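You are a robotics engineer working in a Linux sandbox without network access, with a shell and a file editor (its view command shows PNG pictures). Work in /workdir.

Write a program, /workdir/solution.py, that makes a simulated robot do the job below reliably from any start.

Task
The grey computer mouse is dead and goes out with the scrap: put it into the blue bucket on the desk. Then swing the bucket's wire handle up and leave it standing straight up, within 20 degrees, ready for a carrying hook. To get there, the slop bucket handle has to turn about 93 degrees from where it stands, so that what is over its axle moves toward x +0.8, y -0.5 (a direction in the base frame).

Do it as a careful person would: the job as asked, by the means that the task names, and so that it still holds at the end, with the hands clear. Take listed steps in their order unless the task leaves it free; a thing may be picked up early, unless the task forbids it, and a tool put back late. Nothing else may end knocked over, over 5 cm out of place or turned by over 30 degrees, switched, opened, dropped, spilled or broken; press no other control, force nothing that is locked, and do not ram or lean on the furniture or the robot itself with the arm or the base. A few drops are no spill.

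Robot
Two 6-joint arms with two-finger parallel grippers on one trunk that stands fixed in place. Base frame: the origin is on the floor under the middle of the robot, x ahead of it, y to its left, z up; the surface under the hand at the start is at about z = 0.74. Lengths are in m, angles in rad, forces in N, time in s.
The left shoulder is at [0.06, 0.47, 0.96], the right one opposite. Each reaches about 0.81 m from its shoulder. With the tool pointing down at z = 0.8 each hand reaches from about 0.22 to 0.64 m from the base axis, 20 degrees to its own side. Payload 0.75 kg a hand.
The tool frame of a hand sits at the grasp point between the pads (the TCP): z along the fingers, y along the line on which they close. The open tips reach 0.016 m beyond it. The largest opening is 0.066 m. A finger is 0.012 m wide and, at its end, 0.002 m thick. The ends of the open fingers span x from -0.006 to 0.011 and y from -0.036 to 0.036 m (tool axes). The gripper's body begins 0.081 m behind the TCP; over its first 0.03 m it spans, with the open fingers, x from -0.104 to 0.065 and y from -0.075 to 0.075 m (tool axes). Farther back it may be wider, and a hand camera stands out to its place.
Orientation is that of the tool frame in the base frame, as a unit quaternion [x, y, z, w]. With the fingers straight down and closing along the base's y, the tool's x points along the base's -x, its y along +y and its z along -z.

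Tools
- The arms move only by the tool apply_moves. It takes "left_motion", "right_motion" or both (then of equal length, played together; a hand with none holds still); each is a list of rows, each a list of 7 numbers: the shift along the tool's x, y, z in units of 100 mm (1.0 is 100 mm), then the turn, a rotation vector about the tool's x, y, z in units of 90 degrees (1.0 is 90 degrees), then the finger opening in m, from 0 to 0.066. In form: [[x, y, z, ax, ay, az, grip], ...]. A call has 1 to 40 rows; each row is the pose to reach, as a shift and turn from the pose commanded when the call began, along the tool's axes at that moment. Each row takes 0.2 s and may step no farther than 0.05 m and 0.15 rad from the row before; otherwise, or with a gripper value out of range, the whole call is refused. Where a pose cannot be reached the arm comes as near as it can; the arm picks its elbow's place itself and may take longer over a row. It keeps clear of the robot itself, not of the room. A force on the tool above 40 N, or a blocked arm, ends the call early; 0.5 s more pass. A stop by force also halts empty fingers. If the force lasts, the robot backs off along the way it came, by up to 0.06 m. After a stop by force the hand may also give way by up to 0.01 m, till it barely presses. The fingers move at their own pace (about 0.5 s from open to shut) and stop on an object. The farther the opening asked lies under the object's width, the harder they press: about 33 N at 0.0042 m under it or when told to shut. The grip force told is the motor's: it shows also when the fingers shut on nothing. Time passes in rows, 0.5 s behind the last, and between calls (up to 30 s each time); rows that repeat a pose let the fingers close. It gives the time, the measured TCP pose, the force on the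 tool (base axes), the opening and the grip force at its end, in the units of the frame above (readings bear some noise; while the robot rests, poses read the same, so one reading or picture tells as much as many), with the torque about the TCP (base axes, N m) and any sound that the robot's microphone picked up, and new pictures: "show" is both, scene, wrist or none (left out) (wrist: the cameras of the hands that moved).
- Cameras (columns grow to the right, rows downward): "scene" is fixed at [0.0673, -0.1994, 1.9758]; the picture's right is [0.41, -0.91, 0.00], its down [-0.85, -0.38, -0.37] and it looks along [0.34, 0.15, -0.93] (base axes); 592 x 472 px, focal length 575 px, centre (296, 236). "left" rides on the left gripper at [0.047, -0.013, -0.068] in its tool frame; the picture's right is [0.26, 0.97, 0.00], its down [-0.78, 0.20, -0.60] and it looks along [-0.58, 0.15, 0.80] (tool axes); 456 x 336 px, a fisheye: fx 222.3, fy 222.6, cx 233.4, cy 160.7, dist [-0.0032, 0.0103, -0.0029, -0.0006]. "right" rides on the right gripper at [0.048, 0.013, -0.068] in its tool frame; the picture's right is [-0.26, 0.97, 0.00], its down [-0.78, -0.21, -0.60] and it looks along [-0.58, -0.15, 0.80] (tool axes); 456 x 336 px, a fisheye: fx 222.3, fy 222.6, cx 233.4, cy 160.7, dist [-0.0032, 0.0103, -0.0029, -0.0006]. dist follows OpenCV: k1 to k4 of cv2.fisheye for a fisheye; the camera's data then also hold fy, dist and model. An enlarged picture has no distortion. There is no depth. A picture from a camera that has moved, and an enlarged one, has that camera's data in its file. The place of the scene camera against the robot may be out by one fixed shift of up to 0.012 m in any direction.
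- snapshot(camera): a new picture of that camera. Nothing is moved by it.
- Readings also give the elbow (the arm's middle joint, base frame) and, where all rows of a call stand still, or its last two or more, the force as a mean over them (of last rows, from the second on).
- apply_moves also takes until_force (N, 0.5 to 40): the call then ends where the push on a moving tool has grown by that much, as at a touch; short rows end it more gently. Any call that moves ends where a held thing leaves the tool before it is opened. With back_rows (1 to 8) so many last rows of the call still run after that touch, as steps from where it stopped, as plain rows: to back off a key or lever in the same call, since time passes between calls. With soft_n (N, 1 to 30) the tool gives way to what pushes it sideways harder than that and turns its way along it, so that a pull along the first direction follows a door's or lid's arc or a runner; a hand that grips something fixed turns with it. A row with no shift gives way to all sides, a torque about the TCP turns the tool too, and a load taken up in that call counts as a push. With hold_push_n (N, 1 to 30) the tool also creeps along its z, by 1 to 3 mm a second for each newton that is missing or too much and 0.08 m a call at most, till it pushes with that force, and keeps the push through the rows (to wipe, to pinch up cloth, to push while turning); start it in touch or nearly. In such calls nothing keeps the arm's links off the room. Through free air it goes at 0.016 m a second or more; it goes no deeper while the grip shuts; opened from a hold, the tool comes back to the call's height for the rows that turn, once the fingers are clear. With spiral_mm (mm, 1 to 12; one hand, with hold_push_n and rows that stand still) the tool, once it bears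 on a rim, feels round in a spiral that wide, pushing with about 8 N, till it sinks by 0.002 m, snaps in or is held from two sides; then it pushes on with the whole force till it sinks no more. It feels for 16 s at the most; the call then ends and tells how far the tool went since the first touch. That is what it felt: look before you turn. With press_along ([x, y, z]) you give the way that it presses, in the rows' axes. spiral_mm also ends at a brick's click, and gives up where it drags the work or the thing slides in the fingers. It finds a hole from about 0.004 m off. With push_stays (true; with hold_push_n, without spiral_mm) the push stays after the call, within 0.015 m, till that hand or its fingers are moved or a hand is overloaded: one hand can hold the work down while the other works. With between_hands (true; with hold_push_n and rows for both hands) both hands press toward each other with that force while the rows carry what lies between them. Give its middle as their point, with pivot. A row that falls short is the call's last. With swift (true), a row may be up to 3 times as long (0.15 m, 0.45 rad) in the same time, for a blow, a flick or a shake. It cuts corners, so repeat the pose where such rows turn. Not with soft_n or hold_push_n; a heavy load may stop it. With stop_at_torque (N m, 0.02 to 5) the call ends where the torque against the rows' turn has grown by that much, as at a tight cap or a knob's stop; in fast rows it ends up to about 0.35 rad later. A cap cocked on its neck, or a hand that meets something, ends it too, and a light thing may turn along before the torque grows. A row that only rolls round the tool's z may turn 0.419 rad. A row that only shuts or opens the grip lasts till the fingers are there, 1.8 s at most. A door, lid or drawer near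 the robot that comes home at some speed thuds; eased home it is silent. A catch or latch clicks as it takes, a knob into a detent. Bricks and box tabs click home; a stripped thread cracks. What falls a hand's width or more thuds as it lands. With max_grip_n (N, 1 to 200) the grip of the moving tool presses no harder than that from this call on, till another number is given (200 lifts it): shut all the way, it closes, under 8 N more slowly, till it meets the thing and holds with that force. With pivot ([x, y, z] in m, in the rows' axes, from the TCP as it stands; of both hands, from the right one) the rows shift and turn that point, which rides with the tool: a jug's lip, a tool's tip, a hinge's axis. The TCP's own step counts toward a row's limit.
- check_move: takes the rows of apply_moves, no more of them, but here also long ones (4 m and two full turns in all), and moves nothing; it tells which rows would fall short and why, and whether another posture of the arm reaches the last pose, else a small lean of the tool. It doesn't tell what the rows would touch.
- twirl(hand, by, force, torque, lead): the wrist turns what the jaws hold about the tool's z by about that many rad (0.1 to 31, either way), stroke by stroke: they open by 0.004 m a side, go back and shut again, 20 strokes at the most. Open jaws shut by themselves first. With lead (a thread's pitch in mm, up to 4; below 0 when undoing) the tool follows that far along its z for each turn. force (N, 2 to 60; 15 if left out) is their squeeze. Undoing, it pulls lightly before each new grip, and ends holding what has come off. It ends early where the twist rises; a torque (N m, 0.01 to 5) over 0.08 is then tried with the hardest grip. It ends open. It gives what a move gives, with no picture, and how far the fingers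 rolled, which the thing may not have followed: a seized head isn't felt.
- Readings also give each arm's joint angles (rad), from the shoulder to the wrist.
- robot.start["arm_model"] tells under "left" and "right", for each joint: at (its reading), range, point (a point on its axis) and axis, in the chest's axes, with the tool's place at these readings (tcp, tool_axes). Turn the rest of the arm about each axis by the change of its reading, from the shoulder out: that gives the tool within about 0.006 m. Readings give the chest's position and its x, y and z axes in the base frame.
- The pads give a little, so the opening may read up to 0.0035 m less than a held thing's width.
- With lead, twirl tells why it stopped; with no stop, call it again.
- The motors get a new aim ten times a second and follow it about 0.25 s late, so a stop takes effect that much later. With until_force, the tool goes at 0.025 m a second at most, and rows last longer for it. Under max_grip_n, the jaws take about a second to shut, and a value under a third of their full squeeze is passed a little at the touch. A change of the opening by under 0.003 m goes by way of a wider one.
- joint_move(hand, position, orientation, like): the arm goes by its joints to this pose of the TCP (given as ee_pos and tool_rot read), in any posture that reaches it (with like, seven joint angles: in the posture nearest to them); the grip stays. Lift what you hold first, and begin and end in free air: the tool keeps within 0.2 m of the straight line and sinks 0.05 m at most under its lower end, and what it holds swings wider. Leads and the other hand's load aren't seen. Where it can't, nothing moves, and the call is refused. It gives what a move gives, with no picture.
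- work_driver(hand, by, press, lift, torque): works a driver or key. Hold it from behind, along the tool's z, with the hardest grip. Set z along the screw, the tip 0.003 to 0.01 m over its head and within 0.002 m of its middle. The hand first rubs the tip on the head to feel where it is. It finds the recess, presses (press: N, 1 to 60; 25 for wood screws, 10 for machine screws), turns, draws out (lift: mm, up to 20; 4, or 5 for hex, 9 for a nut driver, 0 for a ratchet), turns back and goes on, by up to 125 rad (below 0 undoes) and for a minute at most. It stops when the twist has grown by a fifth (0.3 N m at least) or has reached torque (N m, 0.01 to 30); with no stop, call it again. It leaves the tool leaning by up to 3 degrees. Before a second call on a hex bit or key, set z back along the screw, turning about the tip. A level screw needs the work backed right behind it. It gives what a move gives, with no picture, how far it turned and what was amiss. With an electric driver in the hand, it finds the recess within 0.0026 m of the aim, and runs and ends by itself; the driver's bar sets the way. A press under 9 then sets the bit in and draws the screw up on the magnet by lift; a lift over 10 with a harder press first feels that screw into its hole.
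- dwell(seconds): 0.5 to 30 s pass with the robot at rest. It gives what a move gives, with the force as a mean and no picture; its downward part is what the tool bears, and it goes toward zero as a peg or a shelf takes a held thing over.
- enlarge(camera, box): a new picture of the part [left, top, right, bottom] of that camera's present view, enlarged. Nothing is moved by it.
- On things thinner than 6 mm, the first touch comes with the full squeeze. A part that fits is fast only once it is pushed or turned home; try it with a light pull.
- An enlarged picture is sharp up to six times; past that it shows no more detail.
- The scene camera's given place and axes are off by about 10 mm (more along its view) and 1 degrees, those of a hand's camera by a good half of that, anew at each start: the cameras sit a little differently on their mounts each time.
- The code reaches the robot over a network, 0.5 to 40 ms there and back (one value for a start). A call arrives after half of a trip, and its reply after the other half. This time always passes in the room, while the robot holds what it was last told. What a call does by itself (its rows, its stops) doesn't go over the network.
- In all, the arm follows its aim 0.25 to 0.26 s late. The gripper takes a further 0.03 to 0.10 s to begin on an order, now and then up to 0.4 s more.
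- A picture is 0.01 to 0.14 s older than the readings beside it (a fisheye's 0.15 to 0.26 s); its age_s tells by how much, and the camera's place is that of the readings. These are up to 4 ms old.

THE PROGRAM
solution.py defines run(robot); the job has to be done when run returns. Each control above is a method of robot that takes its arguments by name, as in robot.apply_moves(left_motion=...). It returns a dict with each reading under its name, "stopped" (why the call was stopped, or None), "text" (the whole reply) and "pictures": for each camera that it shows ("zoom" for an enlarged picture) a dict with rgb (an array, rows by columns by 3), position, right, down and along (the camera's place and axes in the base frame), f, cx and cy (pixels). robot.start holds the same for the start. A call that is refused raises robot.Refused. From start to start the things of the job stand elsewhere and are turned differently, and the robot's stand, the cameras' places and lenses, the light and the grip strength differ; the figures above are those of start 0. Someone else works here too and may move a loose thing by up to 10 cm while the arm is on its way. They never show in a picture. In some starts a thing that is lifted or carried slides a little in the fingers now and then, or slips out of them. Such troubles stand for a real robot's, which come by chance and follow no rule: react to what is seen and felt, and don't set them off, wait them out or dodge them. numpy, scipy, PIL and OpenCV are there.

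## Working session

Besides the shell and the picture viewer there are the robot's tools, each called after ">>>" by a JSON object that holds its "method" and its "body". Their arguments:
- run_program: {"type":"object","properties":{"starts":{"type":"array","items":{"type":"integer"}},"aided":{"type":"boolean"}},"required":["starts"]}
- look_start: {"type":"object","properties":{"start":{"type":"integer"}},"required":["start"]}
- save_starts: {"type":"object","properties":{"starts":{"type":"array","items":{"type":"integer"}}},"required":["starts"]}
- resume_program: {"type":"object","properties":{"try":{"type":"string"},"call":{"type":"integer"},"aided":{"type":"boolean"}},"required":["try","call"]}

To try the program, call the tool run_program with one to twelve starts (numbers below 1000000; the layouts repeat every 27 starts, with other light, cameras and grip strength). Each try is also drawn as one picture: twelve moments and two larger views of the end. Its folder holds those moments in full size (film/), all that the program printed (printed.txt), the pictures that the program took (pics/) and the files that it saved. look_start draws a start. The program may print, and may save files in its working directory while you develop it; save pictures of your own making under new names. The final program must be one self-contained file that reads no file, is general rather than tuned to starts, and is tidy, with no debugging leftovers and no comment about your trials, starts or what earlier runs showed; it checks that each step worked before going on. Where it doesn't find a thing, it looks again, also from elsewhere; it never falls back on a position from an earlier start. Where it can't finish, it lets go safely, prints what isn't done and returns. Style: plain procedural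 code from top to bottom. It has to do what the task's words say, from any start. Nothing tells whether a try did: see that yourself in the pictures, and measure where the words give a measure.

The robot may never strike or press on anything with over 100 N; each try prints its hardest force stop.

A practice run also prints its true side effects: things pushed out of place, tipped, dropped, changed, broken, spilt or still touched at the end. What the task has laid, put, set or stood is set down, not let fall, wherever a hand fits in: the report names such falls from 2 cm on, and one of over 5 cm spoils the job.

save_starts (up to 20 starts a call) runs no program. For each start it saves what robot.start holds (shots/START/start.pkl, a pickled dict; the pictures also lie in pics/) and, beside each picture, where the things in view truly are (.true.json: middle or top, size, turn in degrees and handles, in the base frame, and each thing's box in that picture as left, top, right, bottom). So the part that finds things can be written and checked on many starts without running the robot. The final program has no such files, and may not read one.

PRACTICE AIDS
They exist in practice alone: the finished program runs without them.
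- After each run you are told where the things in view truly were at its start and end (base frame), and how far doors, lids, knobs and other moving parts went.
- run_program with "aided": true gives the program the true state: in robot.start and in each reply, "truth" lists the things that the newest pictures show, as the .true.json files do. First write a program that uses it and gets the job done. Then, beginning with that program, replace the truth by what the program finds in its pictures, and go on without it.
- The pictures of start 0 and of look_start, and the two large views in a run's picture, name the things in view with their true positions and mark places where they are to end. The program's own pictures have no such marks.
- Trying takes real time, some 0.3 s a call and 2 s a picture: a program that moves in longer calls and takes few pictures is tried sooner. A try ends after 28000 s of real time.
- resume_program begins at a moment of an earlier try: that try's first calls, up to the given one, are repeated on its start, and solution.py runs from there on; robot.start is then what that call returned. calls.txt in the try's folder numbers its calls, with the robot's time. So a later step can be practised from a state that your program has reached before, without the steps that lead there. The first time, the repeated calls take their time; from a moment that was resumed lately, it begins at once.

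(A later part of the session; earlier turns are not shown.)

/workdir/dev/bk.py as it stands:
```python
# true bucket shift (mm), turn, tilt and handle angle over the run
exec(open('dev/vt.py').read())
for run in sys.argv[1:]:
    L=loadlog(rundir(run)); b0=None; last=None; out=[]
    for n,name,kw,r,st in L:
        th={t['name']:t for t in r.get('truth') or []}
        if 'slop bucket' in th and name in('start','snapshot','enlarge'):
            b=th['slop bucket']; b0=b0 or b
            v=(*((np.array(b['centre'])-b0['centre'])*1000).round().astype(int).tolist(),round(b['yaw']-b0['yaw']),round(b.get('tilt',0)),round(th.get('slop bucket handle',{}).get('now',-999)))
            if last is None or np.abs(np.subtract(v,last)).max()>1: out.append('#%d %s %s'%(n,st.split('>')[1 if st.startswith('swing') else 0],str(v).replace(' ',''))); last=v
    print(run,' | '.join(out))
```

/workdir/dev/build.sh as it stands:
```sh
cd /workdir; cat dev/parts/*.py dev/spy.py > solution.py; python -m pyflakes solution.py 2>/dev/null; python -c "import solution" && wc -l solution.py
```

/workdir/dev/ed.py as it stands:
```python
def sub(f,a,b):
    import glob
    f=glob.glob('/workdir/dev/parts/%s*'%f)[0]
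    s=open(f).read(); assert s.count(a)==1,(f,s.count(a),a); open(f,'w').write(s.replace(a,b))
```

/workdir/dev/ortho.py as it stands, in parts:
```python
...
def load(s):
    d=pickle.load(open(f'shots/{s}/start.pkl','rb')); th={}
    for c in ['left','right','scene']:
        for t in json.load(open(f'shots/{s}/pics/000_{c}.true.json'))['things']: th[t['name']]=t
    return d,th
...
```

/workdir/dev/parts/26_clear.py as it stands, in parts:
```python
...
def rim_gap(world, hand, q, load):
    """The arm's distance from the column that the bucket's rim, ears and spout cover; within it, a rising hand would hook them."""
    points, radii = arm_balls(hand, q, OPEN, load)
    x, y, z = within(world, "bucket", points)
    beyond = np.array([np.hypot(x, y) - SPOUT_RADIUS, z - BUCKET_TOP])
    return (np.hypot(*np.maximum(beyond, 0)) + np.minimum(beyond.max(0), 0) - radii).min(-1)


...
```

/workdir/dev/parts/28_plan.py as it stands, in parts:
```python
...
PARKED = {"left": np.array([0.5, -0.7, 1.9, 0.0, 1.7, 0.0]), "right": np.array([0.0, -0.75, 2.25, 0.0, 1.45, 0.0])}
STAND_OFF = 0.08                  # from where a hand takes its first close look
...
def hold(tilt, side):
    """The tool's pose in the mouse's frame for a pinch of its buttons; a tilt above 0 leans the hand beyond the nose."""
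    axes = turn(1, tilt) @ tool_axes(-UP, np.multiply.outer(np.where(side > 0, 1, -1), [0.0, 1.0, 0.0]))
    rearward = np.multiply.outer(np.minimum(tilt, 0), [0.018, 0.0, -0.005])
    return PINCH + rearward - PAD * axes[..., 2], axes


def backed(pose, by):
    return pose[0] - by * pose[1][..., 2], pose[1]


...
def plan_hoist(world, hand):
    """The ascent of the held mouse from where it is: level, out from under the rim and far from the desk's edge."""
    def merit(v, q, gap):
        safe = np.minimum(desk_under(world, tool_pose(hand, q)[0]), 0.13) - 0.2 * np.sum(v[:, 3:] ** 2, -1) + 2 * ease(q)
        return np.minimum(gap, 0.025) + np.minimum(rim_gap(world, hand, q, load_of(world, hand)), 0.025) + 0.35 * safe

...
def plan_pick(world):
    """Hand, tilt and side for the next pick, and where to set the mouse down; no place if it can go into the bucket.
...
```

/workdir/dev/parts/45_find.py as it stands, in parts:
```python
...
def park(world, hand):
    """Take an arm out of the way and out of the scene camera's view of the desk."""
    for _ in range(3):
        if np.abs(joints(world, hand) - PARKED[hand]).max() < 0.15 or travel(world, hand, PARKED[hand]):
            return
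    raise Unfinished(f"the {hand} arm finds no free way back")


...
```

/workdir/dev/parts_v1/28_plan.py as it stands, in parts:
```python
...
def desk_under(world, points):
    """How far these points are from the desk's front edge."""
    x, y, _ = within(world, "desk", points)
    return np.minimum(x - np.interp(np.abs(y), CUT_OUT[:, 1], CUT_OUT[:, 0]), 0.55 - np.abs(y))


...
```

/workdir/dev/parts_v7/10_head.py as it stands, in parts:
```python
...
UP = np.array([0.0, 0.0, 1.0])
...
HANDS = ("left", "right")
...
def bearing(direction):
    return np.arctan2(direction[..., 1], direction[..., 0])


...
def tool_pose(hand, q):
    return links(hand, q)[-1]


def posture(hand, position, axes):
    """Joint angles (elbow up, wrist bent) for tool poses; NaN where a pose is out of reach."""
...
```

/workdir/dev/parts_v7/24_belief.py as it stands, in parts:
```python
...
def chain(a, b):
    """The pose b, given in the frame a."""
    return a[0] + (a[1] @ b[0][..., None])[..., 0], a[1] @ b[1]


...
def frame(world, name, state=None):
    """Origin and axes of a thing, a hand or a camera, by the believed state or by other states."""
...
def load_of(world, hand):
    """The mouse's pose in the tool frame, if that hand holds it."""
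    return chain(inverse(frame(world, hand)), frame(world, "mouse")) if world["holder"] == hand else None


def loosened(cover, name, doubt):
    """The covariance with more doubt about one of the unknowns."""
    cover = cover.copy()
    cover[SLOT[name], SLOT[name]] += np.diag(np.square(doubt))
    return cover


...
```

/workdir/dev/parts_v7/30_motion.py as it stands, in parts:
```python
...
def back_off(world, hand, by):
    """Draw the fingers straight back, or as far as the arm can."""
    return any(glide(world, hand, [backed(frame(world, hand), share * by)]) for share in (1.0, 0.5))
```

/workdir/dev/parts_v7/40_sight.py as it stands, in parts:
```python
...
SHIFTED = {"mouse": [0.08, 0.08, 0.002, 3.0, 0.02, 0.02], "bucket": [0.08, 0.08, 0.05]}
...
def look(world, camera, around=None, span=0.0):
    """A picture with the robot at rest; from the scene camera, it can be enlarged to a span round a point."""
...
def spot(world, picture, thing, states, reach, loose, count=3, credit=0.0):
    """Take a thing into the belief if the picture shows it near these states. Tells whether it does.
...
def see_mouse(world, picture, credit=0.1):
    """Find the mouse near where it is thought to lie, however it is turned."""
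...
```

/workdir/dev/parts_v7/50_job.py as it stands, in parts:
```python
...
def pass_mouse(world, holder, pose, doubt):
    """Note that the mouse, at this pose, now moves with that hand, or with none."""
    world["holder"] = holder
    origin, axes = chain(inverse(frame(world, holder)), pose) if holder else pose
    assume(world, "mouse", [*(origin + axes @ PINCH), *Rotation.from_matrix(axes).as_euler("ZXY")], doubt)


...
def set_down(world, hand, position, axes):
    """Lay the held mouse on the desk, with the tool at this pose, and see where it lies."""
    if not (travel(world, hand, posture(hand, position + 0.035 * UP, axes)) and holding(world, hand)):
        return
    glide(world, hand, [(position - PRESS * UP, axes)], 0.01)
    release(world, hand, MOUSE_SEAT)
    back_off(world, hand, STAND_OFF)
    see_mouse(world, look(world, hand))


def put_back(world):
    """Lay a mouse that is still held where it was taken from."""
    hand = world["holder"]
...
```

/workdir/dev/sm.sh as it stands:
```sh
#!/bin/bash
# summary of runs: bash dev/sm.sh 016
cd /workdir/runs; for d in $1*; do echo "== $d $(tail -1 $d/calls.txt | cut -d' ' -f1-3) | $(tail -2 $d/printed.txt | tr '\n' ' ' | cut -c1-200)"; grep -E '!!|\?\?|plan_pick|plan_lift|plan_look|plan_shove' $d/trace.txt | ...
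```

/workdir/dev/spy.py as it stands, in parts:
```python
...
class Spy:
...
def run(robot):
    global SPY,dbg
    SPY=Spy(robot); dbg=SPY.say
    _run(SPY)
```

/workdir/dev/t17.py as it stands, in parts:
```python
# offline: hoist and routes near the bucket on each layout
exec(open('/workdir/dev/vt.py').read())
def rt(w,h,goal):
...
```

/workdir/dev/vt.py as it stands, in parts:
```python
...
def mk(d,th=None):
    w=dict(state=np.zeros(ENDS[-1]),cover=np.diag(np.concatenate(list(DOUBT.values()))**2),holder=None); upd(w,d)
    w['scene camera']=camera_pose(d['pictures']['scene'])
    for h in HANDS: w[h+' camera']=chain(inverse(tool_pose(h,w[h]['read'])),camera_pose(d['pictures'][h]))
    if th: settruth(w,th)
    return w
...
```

```bash
cd /workdir && cat > dev/t20.py <<'E'
exec(open('/workdir/dev/vt.py').read())
src=open('dev/parts/28_plan.py').read()
for s in eval(sys.argv[1]):
    d,th=load(s); w=mk(d,th)
    for h in HANDS: w[h]['read']=PARKED[h].copy()
    hand,tilt,side,place=plan_pick(w); pass_mouse(w,None,place,[.003]*6); hand,tilt,side,p2=plan_pick(w)
    pose=chain(frame(w,'mouse'),hold(tilt,side)); q=posture(hand,*pose)
    p,a=backed(pose,0.01); w[hand]['read']=q; pass_mouse(w,hand,frame(w,'mouse'),[.003]*6); w[hand]['read']=posture(hand,p+0.02*UP,a)
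    print(s,'desk',frame(w,'desk')[0][:2],'bucket',frame(w,'bucket')[0][:2],'place',place[0][:2],int(np.degrees(bearing(place[1][:,0]))))
    for cap in ('-1','0.012','0.018','0.025'):
        exec(src.replace('load_of(world, hand)), 0.025)','load_of(world, hand)), %s)'%cap))
        g,path=plan_hoist(w,hand); o=rim_gap(w,hand,path,load_of(w,hand))
        print('  ',cap,'oh',(o[::2]*1000).astype(int),'inland',(1000*desk_under(w,tool_pose(hand,path[::2])[0])).astype(int),'q2 %.2f'%path[:,2].min(),flush=True)
E
export OMP_NUM_THREADS=1 OPENBLAS_NUM_THREADS=1; (python dev/t20.py 0,11,18 > /tmp/a.txt & python dev/t20.py 22,25,23 > /tmp/b.txt; wait); cat /tmp/a.txt /tmp/b.txt
```

```text
0 desk [0. 0.] bucket [0.457 0.096] place [ 0.4064 -0.1271] 154
   -1 oh [ 3 -1  2 10 25 15 17 31] inland [ 63  82  89 100  93  89 111 133] q2 0.85
   0.012 oh [ 3 12 12 12 23 15 21 36] inland [ 63  83  86  93  92  95 124 131] q2 0.84
   0.018 oh [ 3 18 18 18 23 18 22 34] inland [ 63  69  77  88  99 106 131 129] q2 0.84
   0.025 oh [ 3 24 24 24 24 24 25 33] inland [ 63  61  69  69  77  74  90 124] q2 0.85
11 desk [0. 0.] bucket [0.463 0.089] place [ 0.398  -0.1415] 147
   -1 oh [ 4 -1  2 15 23 15 18 33] inland [ 58  81  86  90  87  91 118 130] q2 0.84
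   0.012 oh [ 4 11 12 17 25 15 31 30] inland [ 58  69  86  94 104 104 120 131] q2 0.85
   0.018 oh [ 4 18 18 19 24 18 25 32] inland [ 58  63  77  89 107 103 129 130] q2 0.84
   0.025 oh [ 4 24 25 25 26 25 30 33] inland [ 58  56  74  79  81  83 110 134] q2 0.86
18 desk [0. 0.] bucket [0.46  0.085] place [ 0.3995 -0.159 ] 142
   -1 oh [ 0 -1  3 23 32 21 34 29] inland [ 62  77  92  93  89  93 105 130] q2 0.84
   0.012 oh [ 0 11 11 20 33 21 29 31] inland [ 62  78  94  96  93  91 111 131] q2 0.84
   0.018 oh [ 0 18 18 25 33 19 27 29] inland [ 62  70  79  89  90  95 114 127] q2 0.83
   0.025 oh [ 0 25 25 27 32 25 36 34] inland [ 62  64  72  80  90  89 102 123] q2 0.86
22 desk [0. 0.] bucket [0.444 0.073] place [ 0.3847 -0.1781] 140
   -1 oh [ 0  0  1  6 14 15 17 24] inland [ 49  72  86 109  95  93 108 123] q2 0.81
   0.012 oh [ 0 12 12 11 13 15 29 21] inland [ 49  64  64  72  89  88 100 125] q2 0.84
   0.018 oh [ 0 19 19 18 18 18 28 22] inland [ 49  52  65  67  77  85  97 122] q2 0.83
   0.025 oh [ 0 25 26 25 25 25 33 25] inland [ 49  44  60  70  70  77  87 113] q2 0.83
25 desk [0. 0.] bucket [0.459 0.029] place [ 0.3644 -0.1991] 133
   -1 oh [-5 -2  0  9 25 16 20 27] inland [36 49 70 66 62 62 72 92] q2 0.83
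   0.012 oh [-5 12 12 14 23 15 26 22] inland [36 41 57 59 57 62 75 97] q2 0.82
   0.018 oh [-5 18 17 17 24 20 29 31] inland [36 36 47 43 56 57 60 80] q2 0.85
   0.025 oh [-5 24 25 26 25 26 32 29] inland [36 26 44 41 59 56 63 85] q2 0.82
23 desk [0.   0.05] bucket [0.477 0.099] place [ 0.4076 -0.131 ] 145
   -1 oh [ 2 -1  3  6 15 15 29 41] inland [ 71  97 130 132 129 128 128 131] q2 0.84
   0.012 oh [ 2 12 11 12 14 18 30 44] inland [ 71  91 120 130 131 129 132 129] q2 0.85
   0.018 oh [ 2 19 18 19 19 17 29 39] inland [ 71  94 117 129 129 126 130 133] q2 0.85
   0.025 oh [ 2 24 24 24 27 27 39 45] inland [ 71  82 110 130 128 129 130 127] q2 0.84
```

```bash
cd /workdir && python - <<'E'
exec(open('dev/ed.py').read())
sub('28','load_of(world, hand)), 0.025)','load_of(world, hand)), 0.016)')
sub('50','''    """Lay the held mouse on the desk, with the tool at this pose, and see where it lies."""''',
 '''    """Lay the held mouse on the desk, with the tool at this pose; see where it lies, and from above how far from the bucket."""''')
sub('50','''    back_off(world, hand, STAND_OFF)
    see_mouse(world, look(world, hand))
''','''    back_off(world, hand, STAND_OFF)
    if see_mouse(world, look(world, hand)):
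        park(world, hand)
        picture = look(world, "scene", frame(world, "mouse")[0], 0.12)
        spot(world, picture, "mouse", [world["state"]], 0.04, loosened(world["cover"], "mouse", SHIFTED["mouse"]))
''')
E
bash dev/build.sh
```

```text
1753 solution.py
```

>>> {"method": "run_program", "body": {"starts": [239,229,233,231,222,25,6,3,48,49], "aided": true}}

```text
start 239: the program ran to its end; ended at 202 s after 128 calls; force stops 0; side effects: none; picture: runs/033_start239/film.png
truly, at the start (base frame, m): grey mouse middle [0.51, -0.377, 0.762], turned -118.0 degrees; slop bucket middle [0.477, 0.099, 0.872], turned -136.0 degrees; slop bucket handle middle [0.385, 0.194, 0.978], turned to 93.0 degrees (shut 93.0, open -93.0); grey headphones middle [0.52, -0.635, 1.121], turned -90.0 degrees; computer music button middle [0.376, 0.519, 0.788], slid to -0.0 (shut 0.0, open 0.003); computer backup button middle [0.376, 0.561, 0.788], slid to -0.0 (shut 0.0, open 0.003); white memory card middle [0.29, 0.46, 0.759], turned -90.0 degrees; black memory card middle [0.25, 0.46, 0.759], turned -90.0 degrees; red memory card middle [0.23, 0.46, 0.759], turned -90.0 degrees; blue memory card middle [0.21, 0.46, 0.759], turned -90.0 degrees; memory card rack middle [0.25, 0.46, 0.747], turned -90.0 degrees; computer power button middle [0.376, 0.645, 0.788], slid to -0.0 (shut 0.0, open 0.003); computer middle [0.45, 0.56, 0.785], turned -90.0 degrees
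truly, at the end (base frame, m): grey mouse middle [0.504, 0.096, 0.763], turned 134.0 degrees; slop bucket middle [0.478, 0.096, 0.872], turned -136.0 degrees; slop bucket handle middle [0.479, 0.096, 1.118], turned to -0.2 degrees (shut 93.0, open -93.0); grey headphones middle [0.52, -0.635, 1.121], turned -90.0 degrees; microphone middle [0.396, -0.67, 1.338], turned to 0.0 degrees (shut 0.0, open 80.0); red memory card middle [0.23, 0.46, 0.759], turned -90.0 degrees; black memory card middle [0.25, 0.46, 0.759], turned -90.0 degrees; white memory card middle [0.29, 0.46, 0.759], turned -90.0 degrees; memory card rack middle [0.25, 0.46, 0.747], turned -90.0 degrees; mouse mat middle [0.444, -0.276, 0.741], turned 180.0 degrees; computer middle [0.45, 0.56, 0.785], turned -90.0 degrees
truly, parts that move: slop bucket handle turns from 93 (shut) to -93 (open) degrees: 93 at the start, -0.2 to 93 on the way, -0.2 at the end; computer music button slides from 0 (shut) to 3 (open) mm: -0 at the start, -0 to -0 on the way, -0 at the end; computer backup button slides from 0 (shut) to 3 (open) mm: -0 at the start, -0 to -0 on the way, -0 at the end; computer power button slides from 0 (shut) to 3 (open) mm: -0 at the start, -0 to -0 on the way, -0 at the end; curved monitor power switch turns from 0 (shut) to 24 (open) degrees: 24 at the start, 24 to 24 on the way, 24 at the end; microphone turns from 0 (shut) to 80 (open) degrees: 0 at the start, 0 to 0 on the way, 0 at the end
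The mouse lies in the bucket and the handle stands upright.

start 229: the program ran to its end; ended at 203 s after 126 calls; force stops 0; side effects: none; picture: runs/033_start229/film.png
truly, at the start (base frame, m): grey mouse middle [0.537, -0.402, 0.762], turned -118.0 degrees; slop bucket middle [0.461, 0.122, 0.872], turned 139.0 degrees; slop bucket handle middle [0.548, 0.222, 0.978], turned to 93.0 degrees (shut 93.0, open -93.0); grey headphones middle [0.52, -0.685, 1.121], turned -90.0 degrees; computer music button middle [0.376, 0.469, 0.788], slid to -0.0 (shut 0.0, open 0.003); computer backup button middle [0.376, 0.511, 0.788], slid to -0.0 (shut 0.0, open 0.003); computer write button middle [0.376, 0.553, 0.788], slid to -0.0 (shut 0.0, open 0.003); inkjet scanner output flap middle [0.573, -0.502, 1.446], turned to -0.0 degrees (shut 0.0, open 62.0); computer power button middle [0.376, 0.595, 0.788], slid to -0.0 (shut 0.0, open 0.003); white memory card middle [0.29, 0.41, 0.759], turned -90.0 degrees; green memory card middle [0.27, 0.41, 0.759], turned -90.0 degrees; black memory card middle [0.25, 0.41, 0.759], turned -90.0 degrees; red memory card middle [0.23, 0.41, 0.759], turned -90.0 degrees; blue memory card middle [0.21, 0.41, 0.759], turned -90.0 degrees; computer middle [0.45, 0.51, 0.785], turned -90.0 degrees; memory card rack middle [0.25, 0.41, 0.747], turned -90.0 degrees
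truly, at the end (base frame, m): grey mouse middle [0.491, 0.106, 0.763], turned 98.0 degrees; slop bucket middle [0.461, 0.122, 0.872], turned 139.0 degrees; slop bucket handle middle [0.463, 0.124, 1.118], turned to 1.2 degrees (shut 93.0, open -93.0); grey headphones middle [0.52, -0.685, 1.121], turned -90.0 degrees; computer write button middle [0.376, 0.553, 0.788], slid to -0.0 (shut 0.0, open 0.003); computer power button middle [0.376, 0.595, 0.788], slid to -0.0 (shut 0.0, open 0.003); computer backup button middle [0.376, 0.511, 0.788], slid to -0.0 (shut 0.0, open 0.003); computer music button middle [0.376, 0.469, 0.788], slid to -0.0 (shut 0.0, open 0.003); blue memory card middle [0.21, 0.41, 0.759], turned -90.0 degrees; red memory card middle [0.23, 0.41, 0.759], turned -90.0 degrees; black memory card middle [0.25, 0.41, 0.759], turned -90.0 degrees; green memory card middle [0.27, 0.41, 0.759], turned -90.0 degrees; mouse mat middle [0.47, -0.3, 0.741], turned 180.0 degrees; white memory card middle [0.29, 0.41, 0.759], turned -90.0 degrees; microphone middle [0.396, -0.72, 1.338], turned to 0.0 degrees (shut 0.0, open 80.0); memory card rack middle [0.25, 0.41, 0.747], turned -90.0 degrees
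truly, parts that move: slop bucket handle turns from 93 (shut) to -93 (open) degrees: 93 at the start, 1.2 to 93 on the way, 1.2 at the end; computer music button slides from 0 (shut) to 3 (open) mm: -0 at the start, -0 to -0 on the way, -0 at the end; computer backup button slides from 0 (shut) to 3 (open) mm: -0 at the start, -0 to -0 on the way, -0 at the end; computer write button slides from 0 (shut) to 3 (open) mm: -0 at the start, -0 to -0 on the way, -0 at the end; inkjet scanner output flap turns from 0 (shut) to 62 (open) degrees: -0 at the start, -0 to -0 on the way, -0 at the end; computer power button slides from 0 (shut) to 3 (open) mm: -0 at the start, -0 to -0 on the way, -0 at the end; microphone turns from 0 (shut) to 80 (open) degrees: 0 at the start, 0 to 0 on the way, 0 at the end
The mouse lies in the bucket and the handle stands upright.

start 233: the program ran to its end; ended at 265 s after 177 calls; force stops 0; side effects: none; picture: runs/033_start233/film.png
truly, at the start (base frame, m): grey mouse middle [0.541, -0.402, 0.762], turned -118.0 degrees; slop bucket middle [0.474, 0.104, 0.872], turned -64.0 degrees; slop bucket handle middle [0.354, 0.047, 0.978], turned to 93.0 degrees (shut 93.0, open -93.0); grey headphones middle [0.52, -0.685, 1.121], turned -90.0 degrees; computer music button middle [0.376, 0.469, 0.788], slid to -0.0 (shut 0.0, open 0.003); computer backup button middle [0.376, 0.511, 0.788], slid to -0.0 (shut 0.0, open 0.003); computer write button middle [0.376, 0.553, 0.788], slid to -0.0 (shut 0.0, open 0.003); computer power button middle [0.376, 0.595, 0.788], slid to -0.0 (shut 0.0, open 0.003); white memory card middle [0.29, 0.41, 0.759], turned -90.0 degrees; green memory card middle [0.27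, 0.41, 0.759], turned -90.0 degrees; black memory card middle [0.25, 0.41, 0.759], turned -90.0 degrees; red memory card middle [0.23, 0.41, 0.759], turned -90.0 degrees; blue memory card middle [0.21, 0.41, 0.759], turned -90.0 degrees; computer middle [0.45, 0.51, 0.785], turned -90.0 degrees; memory card rack middle [0.25, 0.41, 0.747], turned -90.0 degrees
truly, at the end (base frame, m): grey mouse middle [0.499, 0.113, 0.763], turned 115.0 degrees; slop bucket middle [0.476, 0.104, 0.872], turned -64.0 degrees; slop bucket handle middle [0.472, 0.102, 1.118], turned to 1.8 degrees (shut 93.0, open -93.0); grey headphones middle [0.52, -0.685, 1.121], turned -90.0 degrees; computer write button middle [0.376, 0.553, 0.788], slid to -0.0 (shut 0.0, open 0.003); computer backup button middle [0.376, 0.511, 0.788], slid to -0.0 (shut 0.0, open 0.003); computer music button middle [0.376, 0.469, 0.788], slid to -0.0 (shut 0.0, open 0.003); red memory card middle [0.23, 0.41, 0.759], turned -90.0 degrees; blue memory card middle [0.21, 0.41, 0.759], turned -90.0 degrees; black memory card middle [0.25, 0.41, 0.759], turned -90.0 degrees; green memory card middle [0.27, 0.41, 0.759], turned -90.0 degrees; white memory card middle [0.29, 0.41, 0.759], turned -90.0 degrees; mouse mat middle [0.474, -0.3, 0.741], turned 180.0 degrees; memory card rack middle [0.25, 0.41, 0.747], turned -90.0 degrees; computer middle [0.45, 0.51, 0.785], turned -90.0 degrees
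truly, parts that move: slop bucket handle turns from 93 (shut) to -93 (open) degrees: 93 at the start, 1.8 to 93 on the way, 1.8 at the end; computer music button slides from 0 (shut) to 3 (open) mm: -0 at the start, -0 to -0 on the way, -0 at the end; computer backup button slides from 0 (shut) to 3 (open) mm: -0 at the start, -0 to -0 on the way, -0 at the end; computer write button slides from 0 (shut) to 3 (open) mm: -0 at the start, -0 to -0 on the way, -0 at the end; computer power button slides from 0 (shut) to 3 (open) mm: -0 at the start, -0 to -0 on the way, -0 at the end; curved monitor power switch turns from 0 (shut) to 24 (open) degrees: 24 at the start, 24 to 24 on the way, 24 at the end; microphone turns from 0 (shut) to 80 (open) degrees: 0 at the start, 0 to 0 on the way, 0 at the end
The mouse has slipped from the fingers.
The mouse lies in the bucket and the handle stands upright.

start 231: the program ran to its end; ended at 239 s after 157 calls; force stops 0; side effects: none; picture: runs/033_start231/film.png
truly, at the start (base frame, m): grey mouse middle [0.481, -0.302, 0.762], turned -118.0 degrees; slop bucket middle [0.443, 0.152, 0.872], turned -96.0 degrees; slop bucket handle middle [0.311, 0.166, 0.978], turned to 93.0 degrees (shut 93.0, open -93.0); grey headphones middle [0.52, -0.585, 1.121], turned -90.0 degrees; computer music button middle [0.376, 0.569, 0.788], slid to -0.0 (shut 0.0, open 0.003); white memory card middle [0.29, 0.51, 0.759], turned -90.0 degrees; green memory card middle [0.27, 0.51, 0.759], turned -90.0 degrees; inkjet scanner output flap middle [0.573, -0.402, 1.446], turned to -0.0 degrees (shut 0.0, open 62.0); black memory card middle [0.25, 0.51, 0.759], turned -90.0 degrees; red memory card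 middle [0.23, 0.51, 0.759], turned -90.0 degrees; blue memory card middle [0.21, 0.51, 0.759], turned -90.0 degrees; memory card rack middle [0.25, 0.51, 0.747], turned -90.0 degrees; computer write button middle [0.376, 0.653, 0.788], slid to -0.0 (shut 0.0, open 0.003); computer middle [0.45, 0.61, 0.785], turned -90.0 degrees
truly, at the end (base frame, m): grey mouse middle [0.47, 0.153, 0.763], turned 102.0 degrees; slop bucket middle [0.444, 0.151, 0.872], turned -96.0 degrees; slop bucket handle middle [0.445, 0.151, 1.118], turned to -0.3 degrees (shut 93.0, open -93.0); grey headphones middle [0.52, -0.585, 1.121], turned -90.0 degrees; blue memory card middle [0.21, 0.51, 0.759], turned -90.0 degrees; red memory card middle [0.23, 0.51, 0.759], turned -90.0 degrees; black memory card middle [0.25, 0.51, 0.759], turned -90.0 degrees; green memory card middle [0.27, 0.51, 0.759], turned -90.0 degrees; white memory card middle [0.29, 0.51, 0.759], turned -90.0 degrees; memory card rack middle [0.25, 0.51, 0.747], turned -90.0 degrees; computer middle [0.45, 0.61, 0.785], turned -90.0 degrees; mouse mat middle [0.414, -0.2, 0.741], turned 180.0 degrees
truly, parts that move: slop bucket handle turns from 93 (shut) to -93 (open) degrees: 93 at the start, -0.3 to 93 on the way, -0.3 at the end; computer music button slides from 0 (shut) to 3 (open) mm: -0 at the start, -0 to -0 on the way, -0 at the end; inkjet scanner output flap turns from 0 (shut) to 62 (open) degrees: -0 at the start, -0 to -0 on the way, -0 at the end; computer write button slides from 0 (shut) to 3 (open) mm: -0 at the start, -0 to -0 on the way, -0 at the end; curved monitor power switch turns from 0 (shut) to 24 (open) degrees: 24 at the start, 24 to 24 on the way, 24 at the end; microphone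 turns from 0 (shut) to 80 (open) degrees: 0 at the start, 0 to 0 on the way, 0 at the end
The mouse has slipped from the fingers.
The mouse lies in the bucket and the handle stands upright.

start 222: the program ran to its end; ended at 201 s after 129 calls; force stops 0; side effects: none; picture: runs/033_start222/film.png
truly, at the start (base frame, m): grey mouse middle [0.556, -0.352, 0.762], turned -118.0 degrees; slop bucket middle [0.468, 0.095, 0.872], turned 30.0 degrees; slop bucket handle middle [0.535, -0.02, 0.978], turned to 93.0 degrees (shut 93.0, open -93.0); grey headphones middle [0.52, -0.635, 1.121], turned -90.0 degrees; computer music button middle [0.376, 0.519, 0.788], slid to -0.0 (shut 0.0, open 0.003); computer backup button middle [0.376, 0.561, 0.788], slid to -0.0 (shut 0.0, open 0.003); blue memory card middle [0.21, 0.46, 0.759], turned -90.0 degrees; memory card rack middle [0.25, 0.46, 0.747], turned -90.0 degrees; computer power button middle [0.376, 0.645, 0.788], slid to -0.0 (shut 0.0, open 0.003); computer middle [0.45, 0.56, 0.785], turned -90.0 degrees
truly, at the end (base frame, m): grey mouse middle [0.503, 0.098, 0.763], turned 79.0 degrees; slop bucket middle [0.468, 0.095, 0.872], turned 31.0 degrees; slop bucket handle middle [0.47, 0.091, 1.118], turned to 1.9 degrees (shut 93.0, open -93.0); grey headphones middle [0.52, -0.635, 1.121], turned -90.0 degrees; memory card rack middle [0.25, 0.46, 0.747], turned -90.0 degrees; computer middle [0.45, 0.56, 0.785], turned -90.0 degrees
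truly, parts that move: slop bucket handle turns from 93 (shut) to -93 (open) degrees: 93 at the start, 1.9 to 93 on the way, 1.9 at the end; computer music button slides from 0 (shut) to 3 (open) mm: -0 at the start, -0 to -0 on the way, -0 at the end; computer backup button slides from 0 (shut) to 3 (open) mm: -0 at the start, -0 to -0 on the way, -0 at the end; computer power button slides from 0 (shut) to 3 (open) mm: -0 at the start, -0 to -0 on the way, -0 at the end; microphone turns from 0 (shut) to 80 (open) degrees: 0 at the start, 0 to 0 on the way, 0 at the end; curved monitor power switch turns from 0 (shut) to 24 (open) degrees: 24 at the start, 24 to 24 on the way, 24 at the end; computer write button slides from 0 (shut) to 3 (open) mm: -0 at the start, -0 to -0 on the way, -0 at the end
The mouse lies in the bucket and the handle stands upright.

start 25: the program ran to its end; ended at 241 s after 157 calls; force stops 0; side effects: none; picture: runs/033_start25/film.png
truly, at the start (base frame, m): grey mouse middle [0.479, -0.402, 0.762], turned -118.0 degrees; slop bucket middle [0.459, 0.029, 0.872], turned -88.0 degrees; slop bucket handle middle [0.326, 0.025, 0.978], turned to 93.0 degrees (shut 93.0, open -93.0); grey headphones middle [0.52, -0.685, 1.121], turned -90.0 degrees; computer music button middle [0.376, 0.469, 0.788], slid to -0.0 (shut 0.0, open 0.003); computer backup button middle [0.376, 0.511, 0.788], slid to -0.0 (shut 0.0, open 0.003); computer write button middle [0.376, 0.553, 0.788], slid to -0.0 (shut 0.0, open 0.003); inkjet scanner output flap middle [0.573, -0.502, 1.446], turned to -0.0 degrees (shut 0.0, open 62.0); black memory card middle [0.25, 0.41, 0.759], turned -90.0 degrees; red memory card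 middle [0.23, 0.41, 0.759], turned -90.0 degrees; blue memory card middle [0.21, 0.41, 0.759], turned -90.0 degrees; computer middle [0.45, 0.51, 0.785], turned -90.0 degrees; memory card rack middle [0.25, 0.41, 0.747], turned -90.0 degrees
truly, at the end (base frame, m): grey mouse middle [0.501, 0.091, 0.763], turned 113.0 degrees; slop bucket middle [0.481, 0.095, 0.872], turned -78.0 degrees; slop bucket handle middle [0.478, 0.094, 1.118], turned to 1.5 degrees (shut 93.0, open -93.0); grey headphones middle [0.52, -0.685, 1.121], turned -90.0 degrees; computer backup button middle [0.376, 0.511, 0.788], slid to -0.0 (shut 0.0, open 0.003); mouse mat middle [0.415, -0.299, 0.741], turned -179.0 degrees; computer music button middle [0.376, 0.469, 0.788], slid to -0.0 (shut 0.0, open 0.003); blue memory card middle [0.21, 0.41, 0.759], turned -90.0 degrees; red memory card middle [0.23, 0.41, 0.759], turned -90.0 degrees; black memory card middle [0.25, 0.41, 0.759], turned -90.0 degrees; microphone middle [0.396, -0.72, 1.338], turned to 0.0 degrees (shut 0.0, open 80.0); memory card rack middle [0.25, 0.41, 0.747], turned -90.0 degrees; computer middle [0.45, 0.51, 0.785], turned -90.0 degrees
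truly, parts that move: slop bucket handle turns from 93 (shut) to -93 (open) degrees: 93 at the start, 1.5 to 93 on the way, 1.5 at the end; computer music button slides from 0 (shut) to 3 (open) mm: -0 at the start, -0 to -0 on the way, -0 at the end; computer backup button slides from 0 (shut) to 3 (open) mm: -0 at the start, -0 to -0 on the way, -0 at the end; computer write button slides from 0 (shut) to 3 (open) mm: -0 at the start, -0 to -0 on the way, -0 at the end; inkjet scanner output flap turns from 0 (shut) to 62 (open) degrees: -0 at the start, -0 to -0 on the way, -0 at the end; channel one fader slides from 0 (shut) to 55 (open) mm: -0 at the start, -0 to -0 on the way, -0 at the end; microphone turns from 0 (shut) to 80 (open) degrees: 0 at the start, 0 to 0 on the way, 0 at the end
The mouse lies in the bucket and the handle stands upright.

start 6: the program ran to its end; ended at 319 s after 218 calls; force stops 0; side effects: none; picture: runs/033_start6/film.png
truly, at the start (base frame, m): grey mouse middle [0.556, -0.352, 0.762], turned -118.0 degrees; slop bucket middle [0.468, 0.095, 0.872], turned 30.0 degrees; slop bucket handle middle [0.535, -0.02, 0.978], turned to 93.0 degrees (shut 93.0, open -93.0); grey headphones middle [0.52, -0.635, 1.121], turned -90.0 degrees; computer music button middle [0.376, 0.519, 0.788], slid to -0.0 (shut 0.0, open 0.003); computer backup button middle [0.376, 0.561, 0.788], slid to -0.0 (shut 0.0, open 0.003); computer write button middle [0.376, 0.603, 0.788], slid to -0.0 (shut 0.0, open 0.003); blue memory card middle [0.21, 0.46, 0.759], turned -90.0 degrees; memory card rack middle [0.25, 0.46, 0.747], turned -90.0 degrees; computer power button middle [0.376, 0.645, 0.788], slid to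 -0.0 (shut 0.0, open 0.003); computer middle [0.45, 0.56, 0.785], turned -90.0 degrees
truly, at the end (base frame, m): grey mouse middle [0.487, 0.087, 0.763], turned 107.0 degrees; slop bucket middle [0.468, 0.095, 0.872], turned 31.0 degrees; slop bucket handle middle [0.47, 0.093, 1.118], turned to 1.0 degrees (shut 93.0, open -93.0); grey headphones middle [0.52, -0.635, 1.121], turned -90.0 degrees; computer middle [0.45, 0.56, 0.785], turned -90.0 degrees
truly, parts that move: slop bucket handle turns from 93 (shut) to -93 (open) degrees: 93 at the start, 1 to 93 on the way, 1 at the end; computer music button slides from 0 (shut) to 3 (open) mm: -0 at the start, -0 to -0 on the way, -0 at the end; computer backup button slides from 0 (shut) to 3 (open) mm: -0 at the start, -0 to -0 on the way, -0 at the end; computer write button slides from 0 (shut) to 3 (open) mm: -0 at the start, -0 to -0 on the way, -0 at the end; computer power button slides from 0 (shut) to 3 (open) mm: -0 at the start, -0 to -0 on the way, -0 at the end; microphone turns from 0 (shut) to 80 (open) degrees: 0 at the start, 0 to 0 on the way, 0 at the end; curved monitor power switch turns from 0 (shut) to 24 (open) degrees: 24 at the start, 24 to 24 on the way, 24 at the end
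The mouse has slipped from the fingers.
The mouse has slipped from the fingers.
The mouse lies in the bucket and the handle stands upright.

start 3: the program ran to its end; ended at 268 s after 171 calls; force stops 0; side effects: none; picture: runs/033_start3/film.png
truly, at the start (base frame, m): grey mouse middle [0.54, -0.302, 0.762], turned -118.0 degrees; slop bucket middle [0.465, 0.178, 0.872], turned 154.0 degrees; slop bucket handle middle [0.522, 0.298, 0.978], turned to 93.0 degrees (shut 93.0, open -93.0); grey headphones middle [0.52, -0.585, 1.121], turned -90.0 degrees; computer music button middle [0.376, 0.569, 0.788], slid to -0.0 (shut 0.0, open 0.003); computer backup button middle [0.376, 0.611, 0.788], slid to -0.0 (shut 0.0, open 0.003); blue memory card middle [0.21, 0.51, 0.759], turned -90.0 degrees; memory card rack middle [0.25, 0.51, 0.747], turned -90.0 degrees; computer middle [0.45, 0.61, 0.785], turned -90.0 degrees
truly, at the end (base frame, m): grey mouse middle [0.494, 0.174, 0.763], turned 81.0 degrees; slop bucket middle [0.465, 0.178, 0.872], turned 155.0 degrees; slop bucket handle middle [0.467, 0.182, 1.118], turned to 2.2 degrees (shut 93.0, open -93.0); grey headphones middle [0.52, -0.585, 1.121], turned -90.0 degrees; computer music button middle [0.376, 0.569, 0.788], slid to -0.0 (shut 0.0, open 0.003); computer backup button middle [0.376, 0.611, 0.788], slid to -0.0 (shut 0.0, open 0.003); memory card rack middle [0.25, 0.51, 0.747], turned -90.0 degrees; computer write button middle [0.376, 0.653, 0.788], slid to -0.0 (shut 0.0, open 0.003); computer middle [0.45, 0.61, 0.785], turned -90.0 degrees
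truly, parts that move: slop bucket handle turns from 93 (shut) to -93 (open) degrees: 93 at the start, 2.2 to 93 on the way, 2.2 at the end; computer music button slides from 0 (shut) to 3 (open) mm: -0 at the start, -0 to -0 on the way, -0 at the end; computer backup button slides from 0 (shut) to 3 (open) mm: -0 at the start, -0 to -0 on the way, -0 at the end; computer write button slides from 0 (shut) to 3 (open) mm: -0 at the start, -0 to -0 on the way, -0 at the end; channel one fader slides from 0 (shut) to 55 (open) mm: -0 at the start, -0 to -0 on the way, -0 at the end; curved monitor power switch turns from 0 (shut) to 24 (open) degrees: 24 at the start, 24 to 24 on the way, 24 at the end; microphone turns from 0 (shut) to 80 (open) degrees: 0 at the start, 0 to 0 on the way, 0 at the end
The mouse has slipped from the fingers.
The mouse has slipped from the fingers.
The mouse lies in the bucket and the handle stands upright.

start 48: the program ran to its end; ended at 200 s after 127 calls; force stops 0; side effects: none; picture: runs/033_start48/film.png
truly, at the start (base frame, m): grey mouse middle [0.553, -0.352, 0.762], turned -118.0 degrees; slop bucket middle [0.438, 0.107, 0.872], turned -134.0 degrees; slop bucket handle middle [0.342, 0.199, 0.978], turned to 93.0 degrees (shut 93.0, open -93.0); grey headphones middle [0.52, -0.635, 1.121], turned -90.0 degrees; computer music button middle [0.376, 0.519, 0.788], slid to -0.0 (shut 0.0, open 0.003); computer backup button middle [0.376, 0.561, 0.788], slid to -0.0 (shut 0.0, open 0.003); inkjet scanner output flap middle [0.573, -0.452, 1.446], turned to -0.0 degrees (shut 0.0, open 62.0); blue memory card middle [0.21, 0.46, 0.759], turned -90.0 degrees; memory card rack middle [0.25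, 0.46, 0.747], turned -90.0 degrees; computer middle [0.45, 0.56, 0.785], turned -90.0 degrees
truly, at the end (base frame, m): grey mouse middle [0.462, 0.104, 0.763], turned 94.0 degrees; slop bucket middle [0.44, 0.104, 0.872], turned -133.0 degrees; slop bucket handle middle [0.438, 0.106, 1.118], turned to 1.3 degrees (shut 93.0, open -93.0); grey headphones middle [0.52, -0.635, 1.121], turned -90.0 degrees; microphone middle [0.396, -0.67, 1.338], turned to 0.0 degrees (shut 0.0, open 80.0); memory card rack middle [0.25, 0.46, 0.747], turned -90.0 degrees; computer middle [0.45, 0.56, 0.785], turned -90.0 degrees; mouse mat middle [0.486, -0.25, 0.741], turned 180.0 degrees
truly, parts that move: slop bucket handle turns from 93 (shut) to -93 (open) degrees: 93 at the start, 1.3 to 93 on the way, 1.3 at the end; computer music button slides from 0 (shut) to 3 (open) mm: -0 at the start, -0 to -0 on the way, -0 at the end; computer backup button slides from 0 (shut) to 3 (open) mm: -0 at the start, -0 to -0 on the way, -0 at the end; inkjet scanner output flap turns from 0 (shut) to 62 (open) degrees: -0 at the start, -0 to -0 on the way, -0 at the end; microphone turns from 0 (shut) to 80 (open) degrees: 0 at the start, 0 to 0 on the way, 0 at the end
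The mouse lies in the bucket and the handle stands upright.

start 49: the program ran to its end; ended at 205 s after 128 calls; force stops 0; side effects: none; picture: runs/033_start49/film.png
truly, at the start (base frame, m): grey mouse middle [0.484, -0.402, 0.762], turned -118.0 degrees; slop bucket middle [0.444, 0.073, 0.872], turned 133.0 degrees; slop bucket handle middle [0.541, 0.163, 0.978], turned to 93.0 degrees (shut 93.0, open -93.0); grey headphones middle [0.52, -0.685, 1.121], turned -90.0 degrees; computer music button middle [0.376, 0.469, 0.788], slid to -0.0 (shut 0.0, open 0.003); computer backup button middle [0.376, 0.511, 0.788], slid to -0.0 (shut 0.0, open 0.003); computer write button middle [0.376, 0.553, 0.788], slid to -0.0 (shut 0.0, open 0.003); computer power button middle [0.376, 0.595, 0.788], slid to -0.0 (shut 0.0, open 0.003); blue memory card middle [0.21, 0.41, 0.759], turned -90.0 degrees; computer middle [0.45, 0.51, 0.785], turned -90.0 degrees; memory card rack middle [0.25, 0.41, 0.747], turned -90.0 degrees
truly, at the end (base frame, m): grey mouse middle [0.477, 0.061, 0.763], turned 76.0 degrees; slop bucket middle [0.444, 0.072, 0.872], turned 133.0 degrees; slop bucket handle middle [0.443, 0.072, 1.118], turned to -0.4 degrees (shut 93.0, open -93.0); grey headphones middle [0.52, -0.685, 1.121], turned -90.0 degrees; computer write button middle [0.376, 0.553, 0.788], slid to -0.0 (shut 0.0, open 0.003); computer power button middle [0.376, 0.595, 0.788], slid to -0.0 (shut 0.0, open 0.003); computer backup button middle [0.376, 0.511, 0.788], slid to -0.0 (shut 0.0, open 0.003); computer music button middle [0.376, 0.469, 0.788], slid to -0.0 (shut 0.0, open 0.003); mouse mat middle [0.417, -0.3, 0.741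], turned 180.0 degrees; blue memory card middle [0.21, 0.41, 0.759], turned -90.0 degrees; memory card rack middle [0.25, 0.41, 0.747], turned -90.0 degrees; microphone middle [0.396, -0.72, 1.338], turned to 0.0 degrees (shut 0.0, open 80.0); computer middle [0.45, 0.51, 0.785], turned -90.0 degrees
truly, parts that move: slop bucket handle turns from 93 (shut) to -93 (open) degrees: 93 at the start, -0.4 to 93 on the way, -0.4 at the end; computer music button slides from 0 (shut) to 3 (open) mm: -0 at the start, -0 to -0 on the way, -0 at the end; computer backup button slides from 0 (shut) to 3 (open) mm: -0 at the start, -0 to -0 on the way, -0 at the end; computer write button slides from 0 (shut) to 3 (open) mm: -0 at the start, -0 to -0 on the way, -0 at the end; computer power button slides from 0 (shut) to 3 (open) mm: -0 at the start, -0 to -0 on the way, -0 at the end; curved monitor power switch turns from 0 (shut) to 24 (open) degrees: 24 at the start, 24 to 24 on the way, 24 at the end; microphone turns from 0 (shut) to 80 (open) degrees: 0 at the start, 0 to 0 on the way, 0 at the end
The mouse lies in the bucket and the handle stands upright.
```

```bash
cd /workdir; cp -r dev/parts dev/parts_v8; for d in runs/033_*; do echo == $d; grep -v '^      dq' $d/trace.txt | awk '/set_down>back_off/{f=1} f&&/mouse (ok|\?\?)/{print; n++} n==2{f=0;n=0}' | sed -E 's/ +/ /g' | cut -c1-170; done; W=150 bash dev/sm.sh 033 | grep -E '==|\?\?|!!'; python dev/bk.py 33.25 | head -20
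```

```text
== runs/033_start222
 s15 right mouse ok [0.7, 0.7, 0.7, 0.26, 'n207/207'] [ 0.398 -0.18 0.76 2.255 0.004] err [-0. -0.005 -0.002 -0.014 0.004] 0.8s
 s16 scene mouse ok [0.64, 0.64, 'n233/233'] [ 0.395 -0.179 0.76 2.268 0.003] err [-0.003 -0.004 -0.002 -0.001 0.003] 0.2s
== runs/033_start229
 s16 right mouse ok [0.69, 0.69, 0.53, 0.3, 'n209/209'] [ 0.415 -0.155 0.761 2.448 0.006] err [ 0.002 -0.006 -0.001 -0.013 0.006] 0.7s
 s17 scene mouse ok [0.64, 0.64, 'n243/243'] [ 0.409 -0.152 0.761 2.457 0.003] err [-0.004 -0.003 -0.001 -0.004 0.003] 0.2s
== runs/033_start231
 s23 right mouse ok [0.67, 0.66, 0.66, 0.22, 'n188/188'] [ 0.416 -0.103 0.761 2.609 0.011] err [ 0.002 -0.003 -0.001 -0.009 0.011] 0.4s
 s24 scene mouse ok [0.72, 0.72, 'n231/231'] [ 0.416 -0.102 0.762 2.606 0.017] err [ 0.002 -0.002 -0. -0.012 0.017] 0.2s
== runs/033_start233
 s15 right mouse ok [0.66, 0.65, 0.65, 0.29, 'n214/214'] [ 0.416 -0.117 0.76 2.442 0.004] err [-0.007 0.01 -0.001 -0.019 -0.048] 0.7s
 s16 scene mouse ok [0.55, 0.55, 'n143/196'] [ 0.417 -0.115 0.76 2.447 0.002] err [-0.006 0.012 -0.001 -0.014 -0.051] 0.2s
== runs/033_start239
 s16 right mouse ok [0.63, 0.63, 0.63, 0.63, 'n221/221'] [ 0.399 -0.119 0.761 2.522 0.009] err [ 0.001 -0.003 0. -0.009 -0.061] 0.5s
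 s17 scene mouse ok [0.67, 0.67, 'n228/228'] [ 0.395 -0.118 0.761 2.519 0.016] err [-0.003 -0.002 0. -0.011 -0.054] 0.2s
== runs/033_start25
 s16 right mouse ok [0.65, 0.65, 0.65, 0.28, 'n206/206'] [ 0.361 -0.192 0.761 2.371 0.007] err [-0.003 -0.002 -0.001 -0.002 0.007] 0.5s
 s17 scene mouse ok [0.69, 0.69, 'n235/235'] [ 0.36 -0.192 0.761 2.37 0.01 ] err [-0.004 -0.002 -0.001 -0.003 0.01 ] 0.2s
== runs/033_start3
 s32 right mouse ok [0.65, 0.62, 0.62, 0.29, 'n208/208'] [ 0.426 -0.127 0.76 2.264 0.003] err [ 0.008 -0.005 -0.002 -0.005 0.003] 0.3s
 s33 scene mouse ok [0.67, 0.67, 'n238/238'] [ 0.423 -0.124 0.761 2.27 0.006] err [ 0.005 -0.002 -0.001 0.001 0.006] 0.1s
== runs/033_start48
 s15 right mouse ok [0.62, 0.61, 0.55, 0.2, 'n204/204'] [ 0.392 -0.175 0.761 2.408 0.002] err [ 0.006 -0.008 -0.001 -0.018 0.002] 0.5s
 s16 scene mouse ok [0.63, 0.63, 'n240/240'] [ 0.388 -0.173 0.761 2.421 0.001] err [ 0.002 -0.006 -0.001 -0.005 0.001] 0.2s
== runs/033_start49
 s16 right mouse ok [0.65, 0.65, 0.64, 0.17, 'n186/186'] [ 0.395 -0.173 0.76 2.484 0.003] err [ 0.002 -0.001 -0.002 -0.012 0.003] 0.5s
 s17 scene mouse ok [0.68, 0.68, 'n229/229'] [ 0.395 -0.171 0.761 2.485 0.012] err [ 0.002 0.001 -0.001 -0.011 0.012] 0.2s
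== runs/033_start6
 s15 right mouse ok [0.71, 0.71, 0.71, 0.3, 'n206/206'] [ 0.402 -0.168 0.76 2.304 0.004] err [ 0.008 -0.009 -0.002 0. 0.004] 0.4s
 s16 scene mouse ok [0.69, 0.69, 'n229/229'] [ 0.398 -0.166 0.76 2.314 0.004] err [ 0.004 -0.007 -0.002 0.01 0.004] 0.2s
== 033_start222 129 201.1 s | The mouse lies in the bucket and the handle stands upright. 
== 033_start229 126 203.4 s | The mouse lies in the bucket and the handle stands upright. 
== 033_start231 157 239.3 s | The mouse has slipped from the fingers. The mouse lies in the bucket and the handle stands upright. 
#30 47.6 move_mouse>pick>glide r 6 [ 0.51 -0.316 0.8 ] F [3 1 1] w 0.0 !! stopped in row 6 (right hand): the held thing left the tool
 ?? glide failed right
== 033_start233 177 264.6 s | The mouse has slipped from the fingers. The mouse lies in the bucket and the handle stands upright. 
#72 113.7 move_mouse>lay_in_bucket>over_bucket>hoist>follow l 11 [ 0.391 -0.149 0.857] F [ 5 -10 -1] w 0.0 !! stopped in row 8 (left hand): the held t
== 033_start239 128 201.7 s | The mouse lies in the bucket and the handle stands upright. 
 s48 left bucket ?? MISS [0.23, 0.23, 'n29/117'] [0.477 0.093 2.32 ] err [-0.001 -0.003 -0.019] 0.1s
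 s50 left bucket ?? MISS [0.26, 0.26, 'n30/117'] [0.478 0.094 2.319] err [-0. -0.002 -0.019] 0.1s
== 033_start25 157 241.4 s | The mouse lies in the bucket and the handle stands upright. 
 ?? travel failed left [-1.308 0.832 1.214 0.65 0.572 -0.997]
 s61 left bucket ?? MISS [0.19, 0.19, 'n25/117'] [ 0.479 0.09 -2.93 ] err [-0.002 -0.005 0.002] 0.1s
== 033_start3 171 268.3 s | The mouse has slipped from the fingers. The mouse lies in the bucket and the handle stands upright. 
#29 47.8 move_mouse>pick>glide r 6 [ 0.561 -0.312 0.8 ] F [-1 0 1] w 0.0002 !! stopped in row 6 (right hand): the held thing left the tool
 ?? glide failed right
#53 90.0 move_mouse>set_down>travel>follow r 40 [ 0.519 -0.295 0.817] F [6 6 2] w 0.0001 !! stopped in row 13 (right hand): the held thing left the to
 ?? travel failed right [0.534 0.806 1.375 0.753 1.263 0.994]
== 033_start48 127 200.2 s | The mouse lies in the bucket and the handle stands upright. 
 s49 left bucket ?? MISS [0.29, 0.29, 'n36/117'] [0.44 0.103 2.386] err [-0. -0.001 -0.006] 0.1s
== 033_start49 128 204.6 s | The mouse lies in the bucket and the handle stands upright. 
== 033_start6 218 319.2 s | The mouse has slipped from the fingers. The mouse lies in the bucket and the handle stands upright. 
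#72 109.4 move_mouse>lay_in_bucket>over_bucket>hoist>follow l 11 [ 0.377 -0.186 0.895] F [-7 18 2] w 0.0003 !! stopped in row 9 (left hand): the held 
#115 168.8 move_mouse>pick>glide l 6 [ 0.315 -0.145 0.796] F [-6 19 1] w 0.0001 !! stopped in row 6 (left hand): the held thing left the tool
 ?? glide failed left
33.25 #0  (0,0,0,0,0,93) | #55 move_mouse (21,66,0,10,0,93) | #141 scoop (21,66,0,10,0,73) | #144 sweep (22,66,0,10,0,45) | #147 sweep (22,66,0,10,0,14) | #150 true_up (22,66,0,10,0,2)
```

```bash
cd /workdir && python - <<'E'
import pickle
s,r,r2=pickle.load(open('runs/030_start239/probe.pkl','rb')); print(s.keys(), s['pictures'].keys())
E
```

```text
dict_keys(['stopped', 'text', 'time_s', 'left_ee_pos', 'left_tool_rot', 'left_contact_force', 'left_mean force', 'left_ft_torque', 'left_grip_width', 'left_gripper_force', 'left_joint angles', 'left_elbow', 'right_ee_pos', 'right_tool_rot', 'right_contact_force', 'right_mean force', 'right_ft_torque', 'right_grip_width', 'right_gripper_force', 'right_joint angles', 'right_elbow', 'chest position', 'chest axes', 'truth', 'pictures', 'arm_model']) dict_keys([])
```

```bash
cd /workdir && python - <<'E'
s=open('dev/spy.py').read()
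s=s.replace("    SPY=Spy(robot)","    for c in ('scene','left','right'):\n        if c not in robot.start['pictures']: robot.start['pictures'][c]=robot.snapshot(camera=c)['pictures'][c]\n    SPY=Spy(robot)")
open('dev/spy.py','w').write(s)
E
bash dev/build.sh
```

```text
1755 solution.py
```

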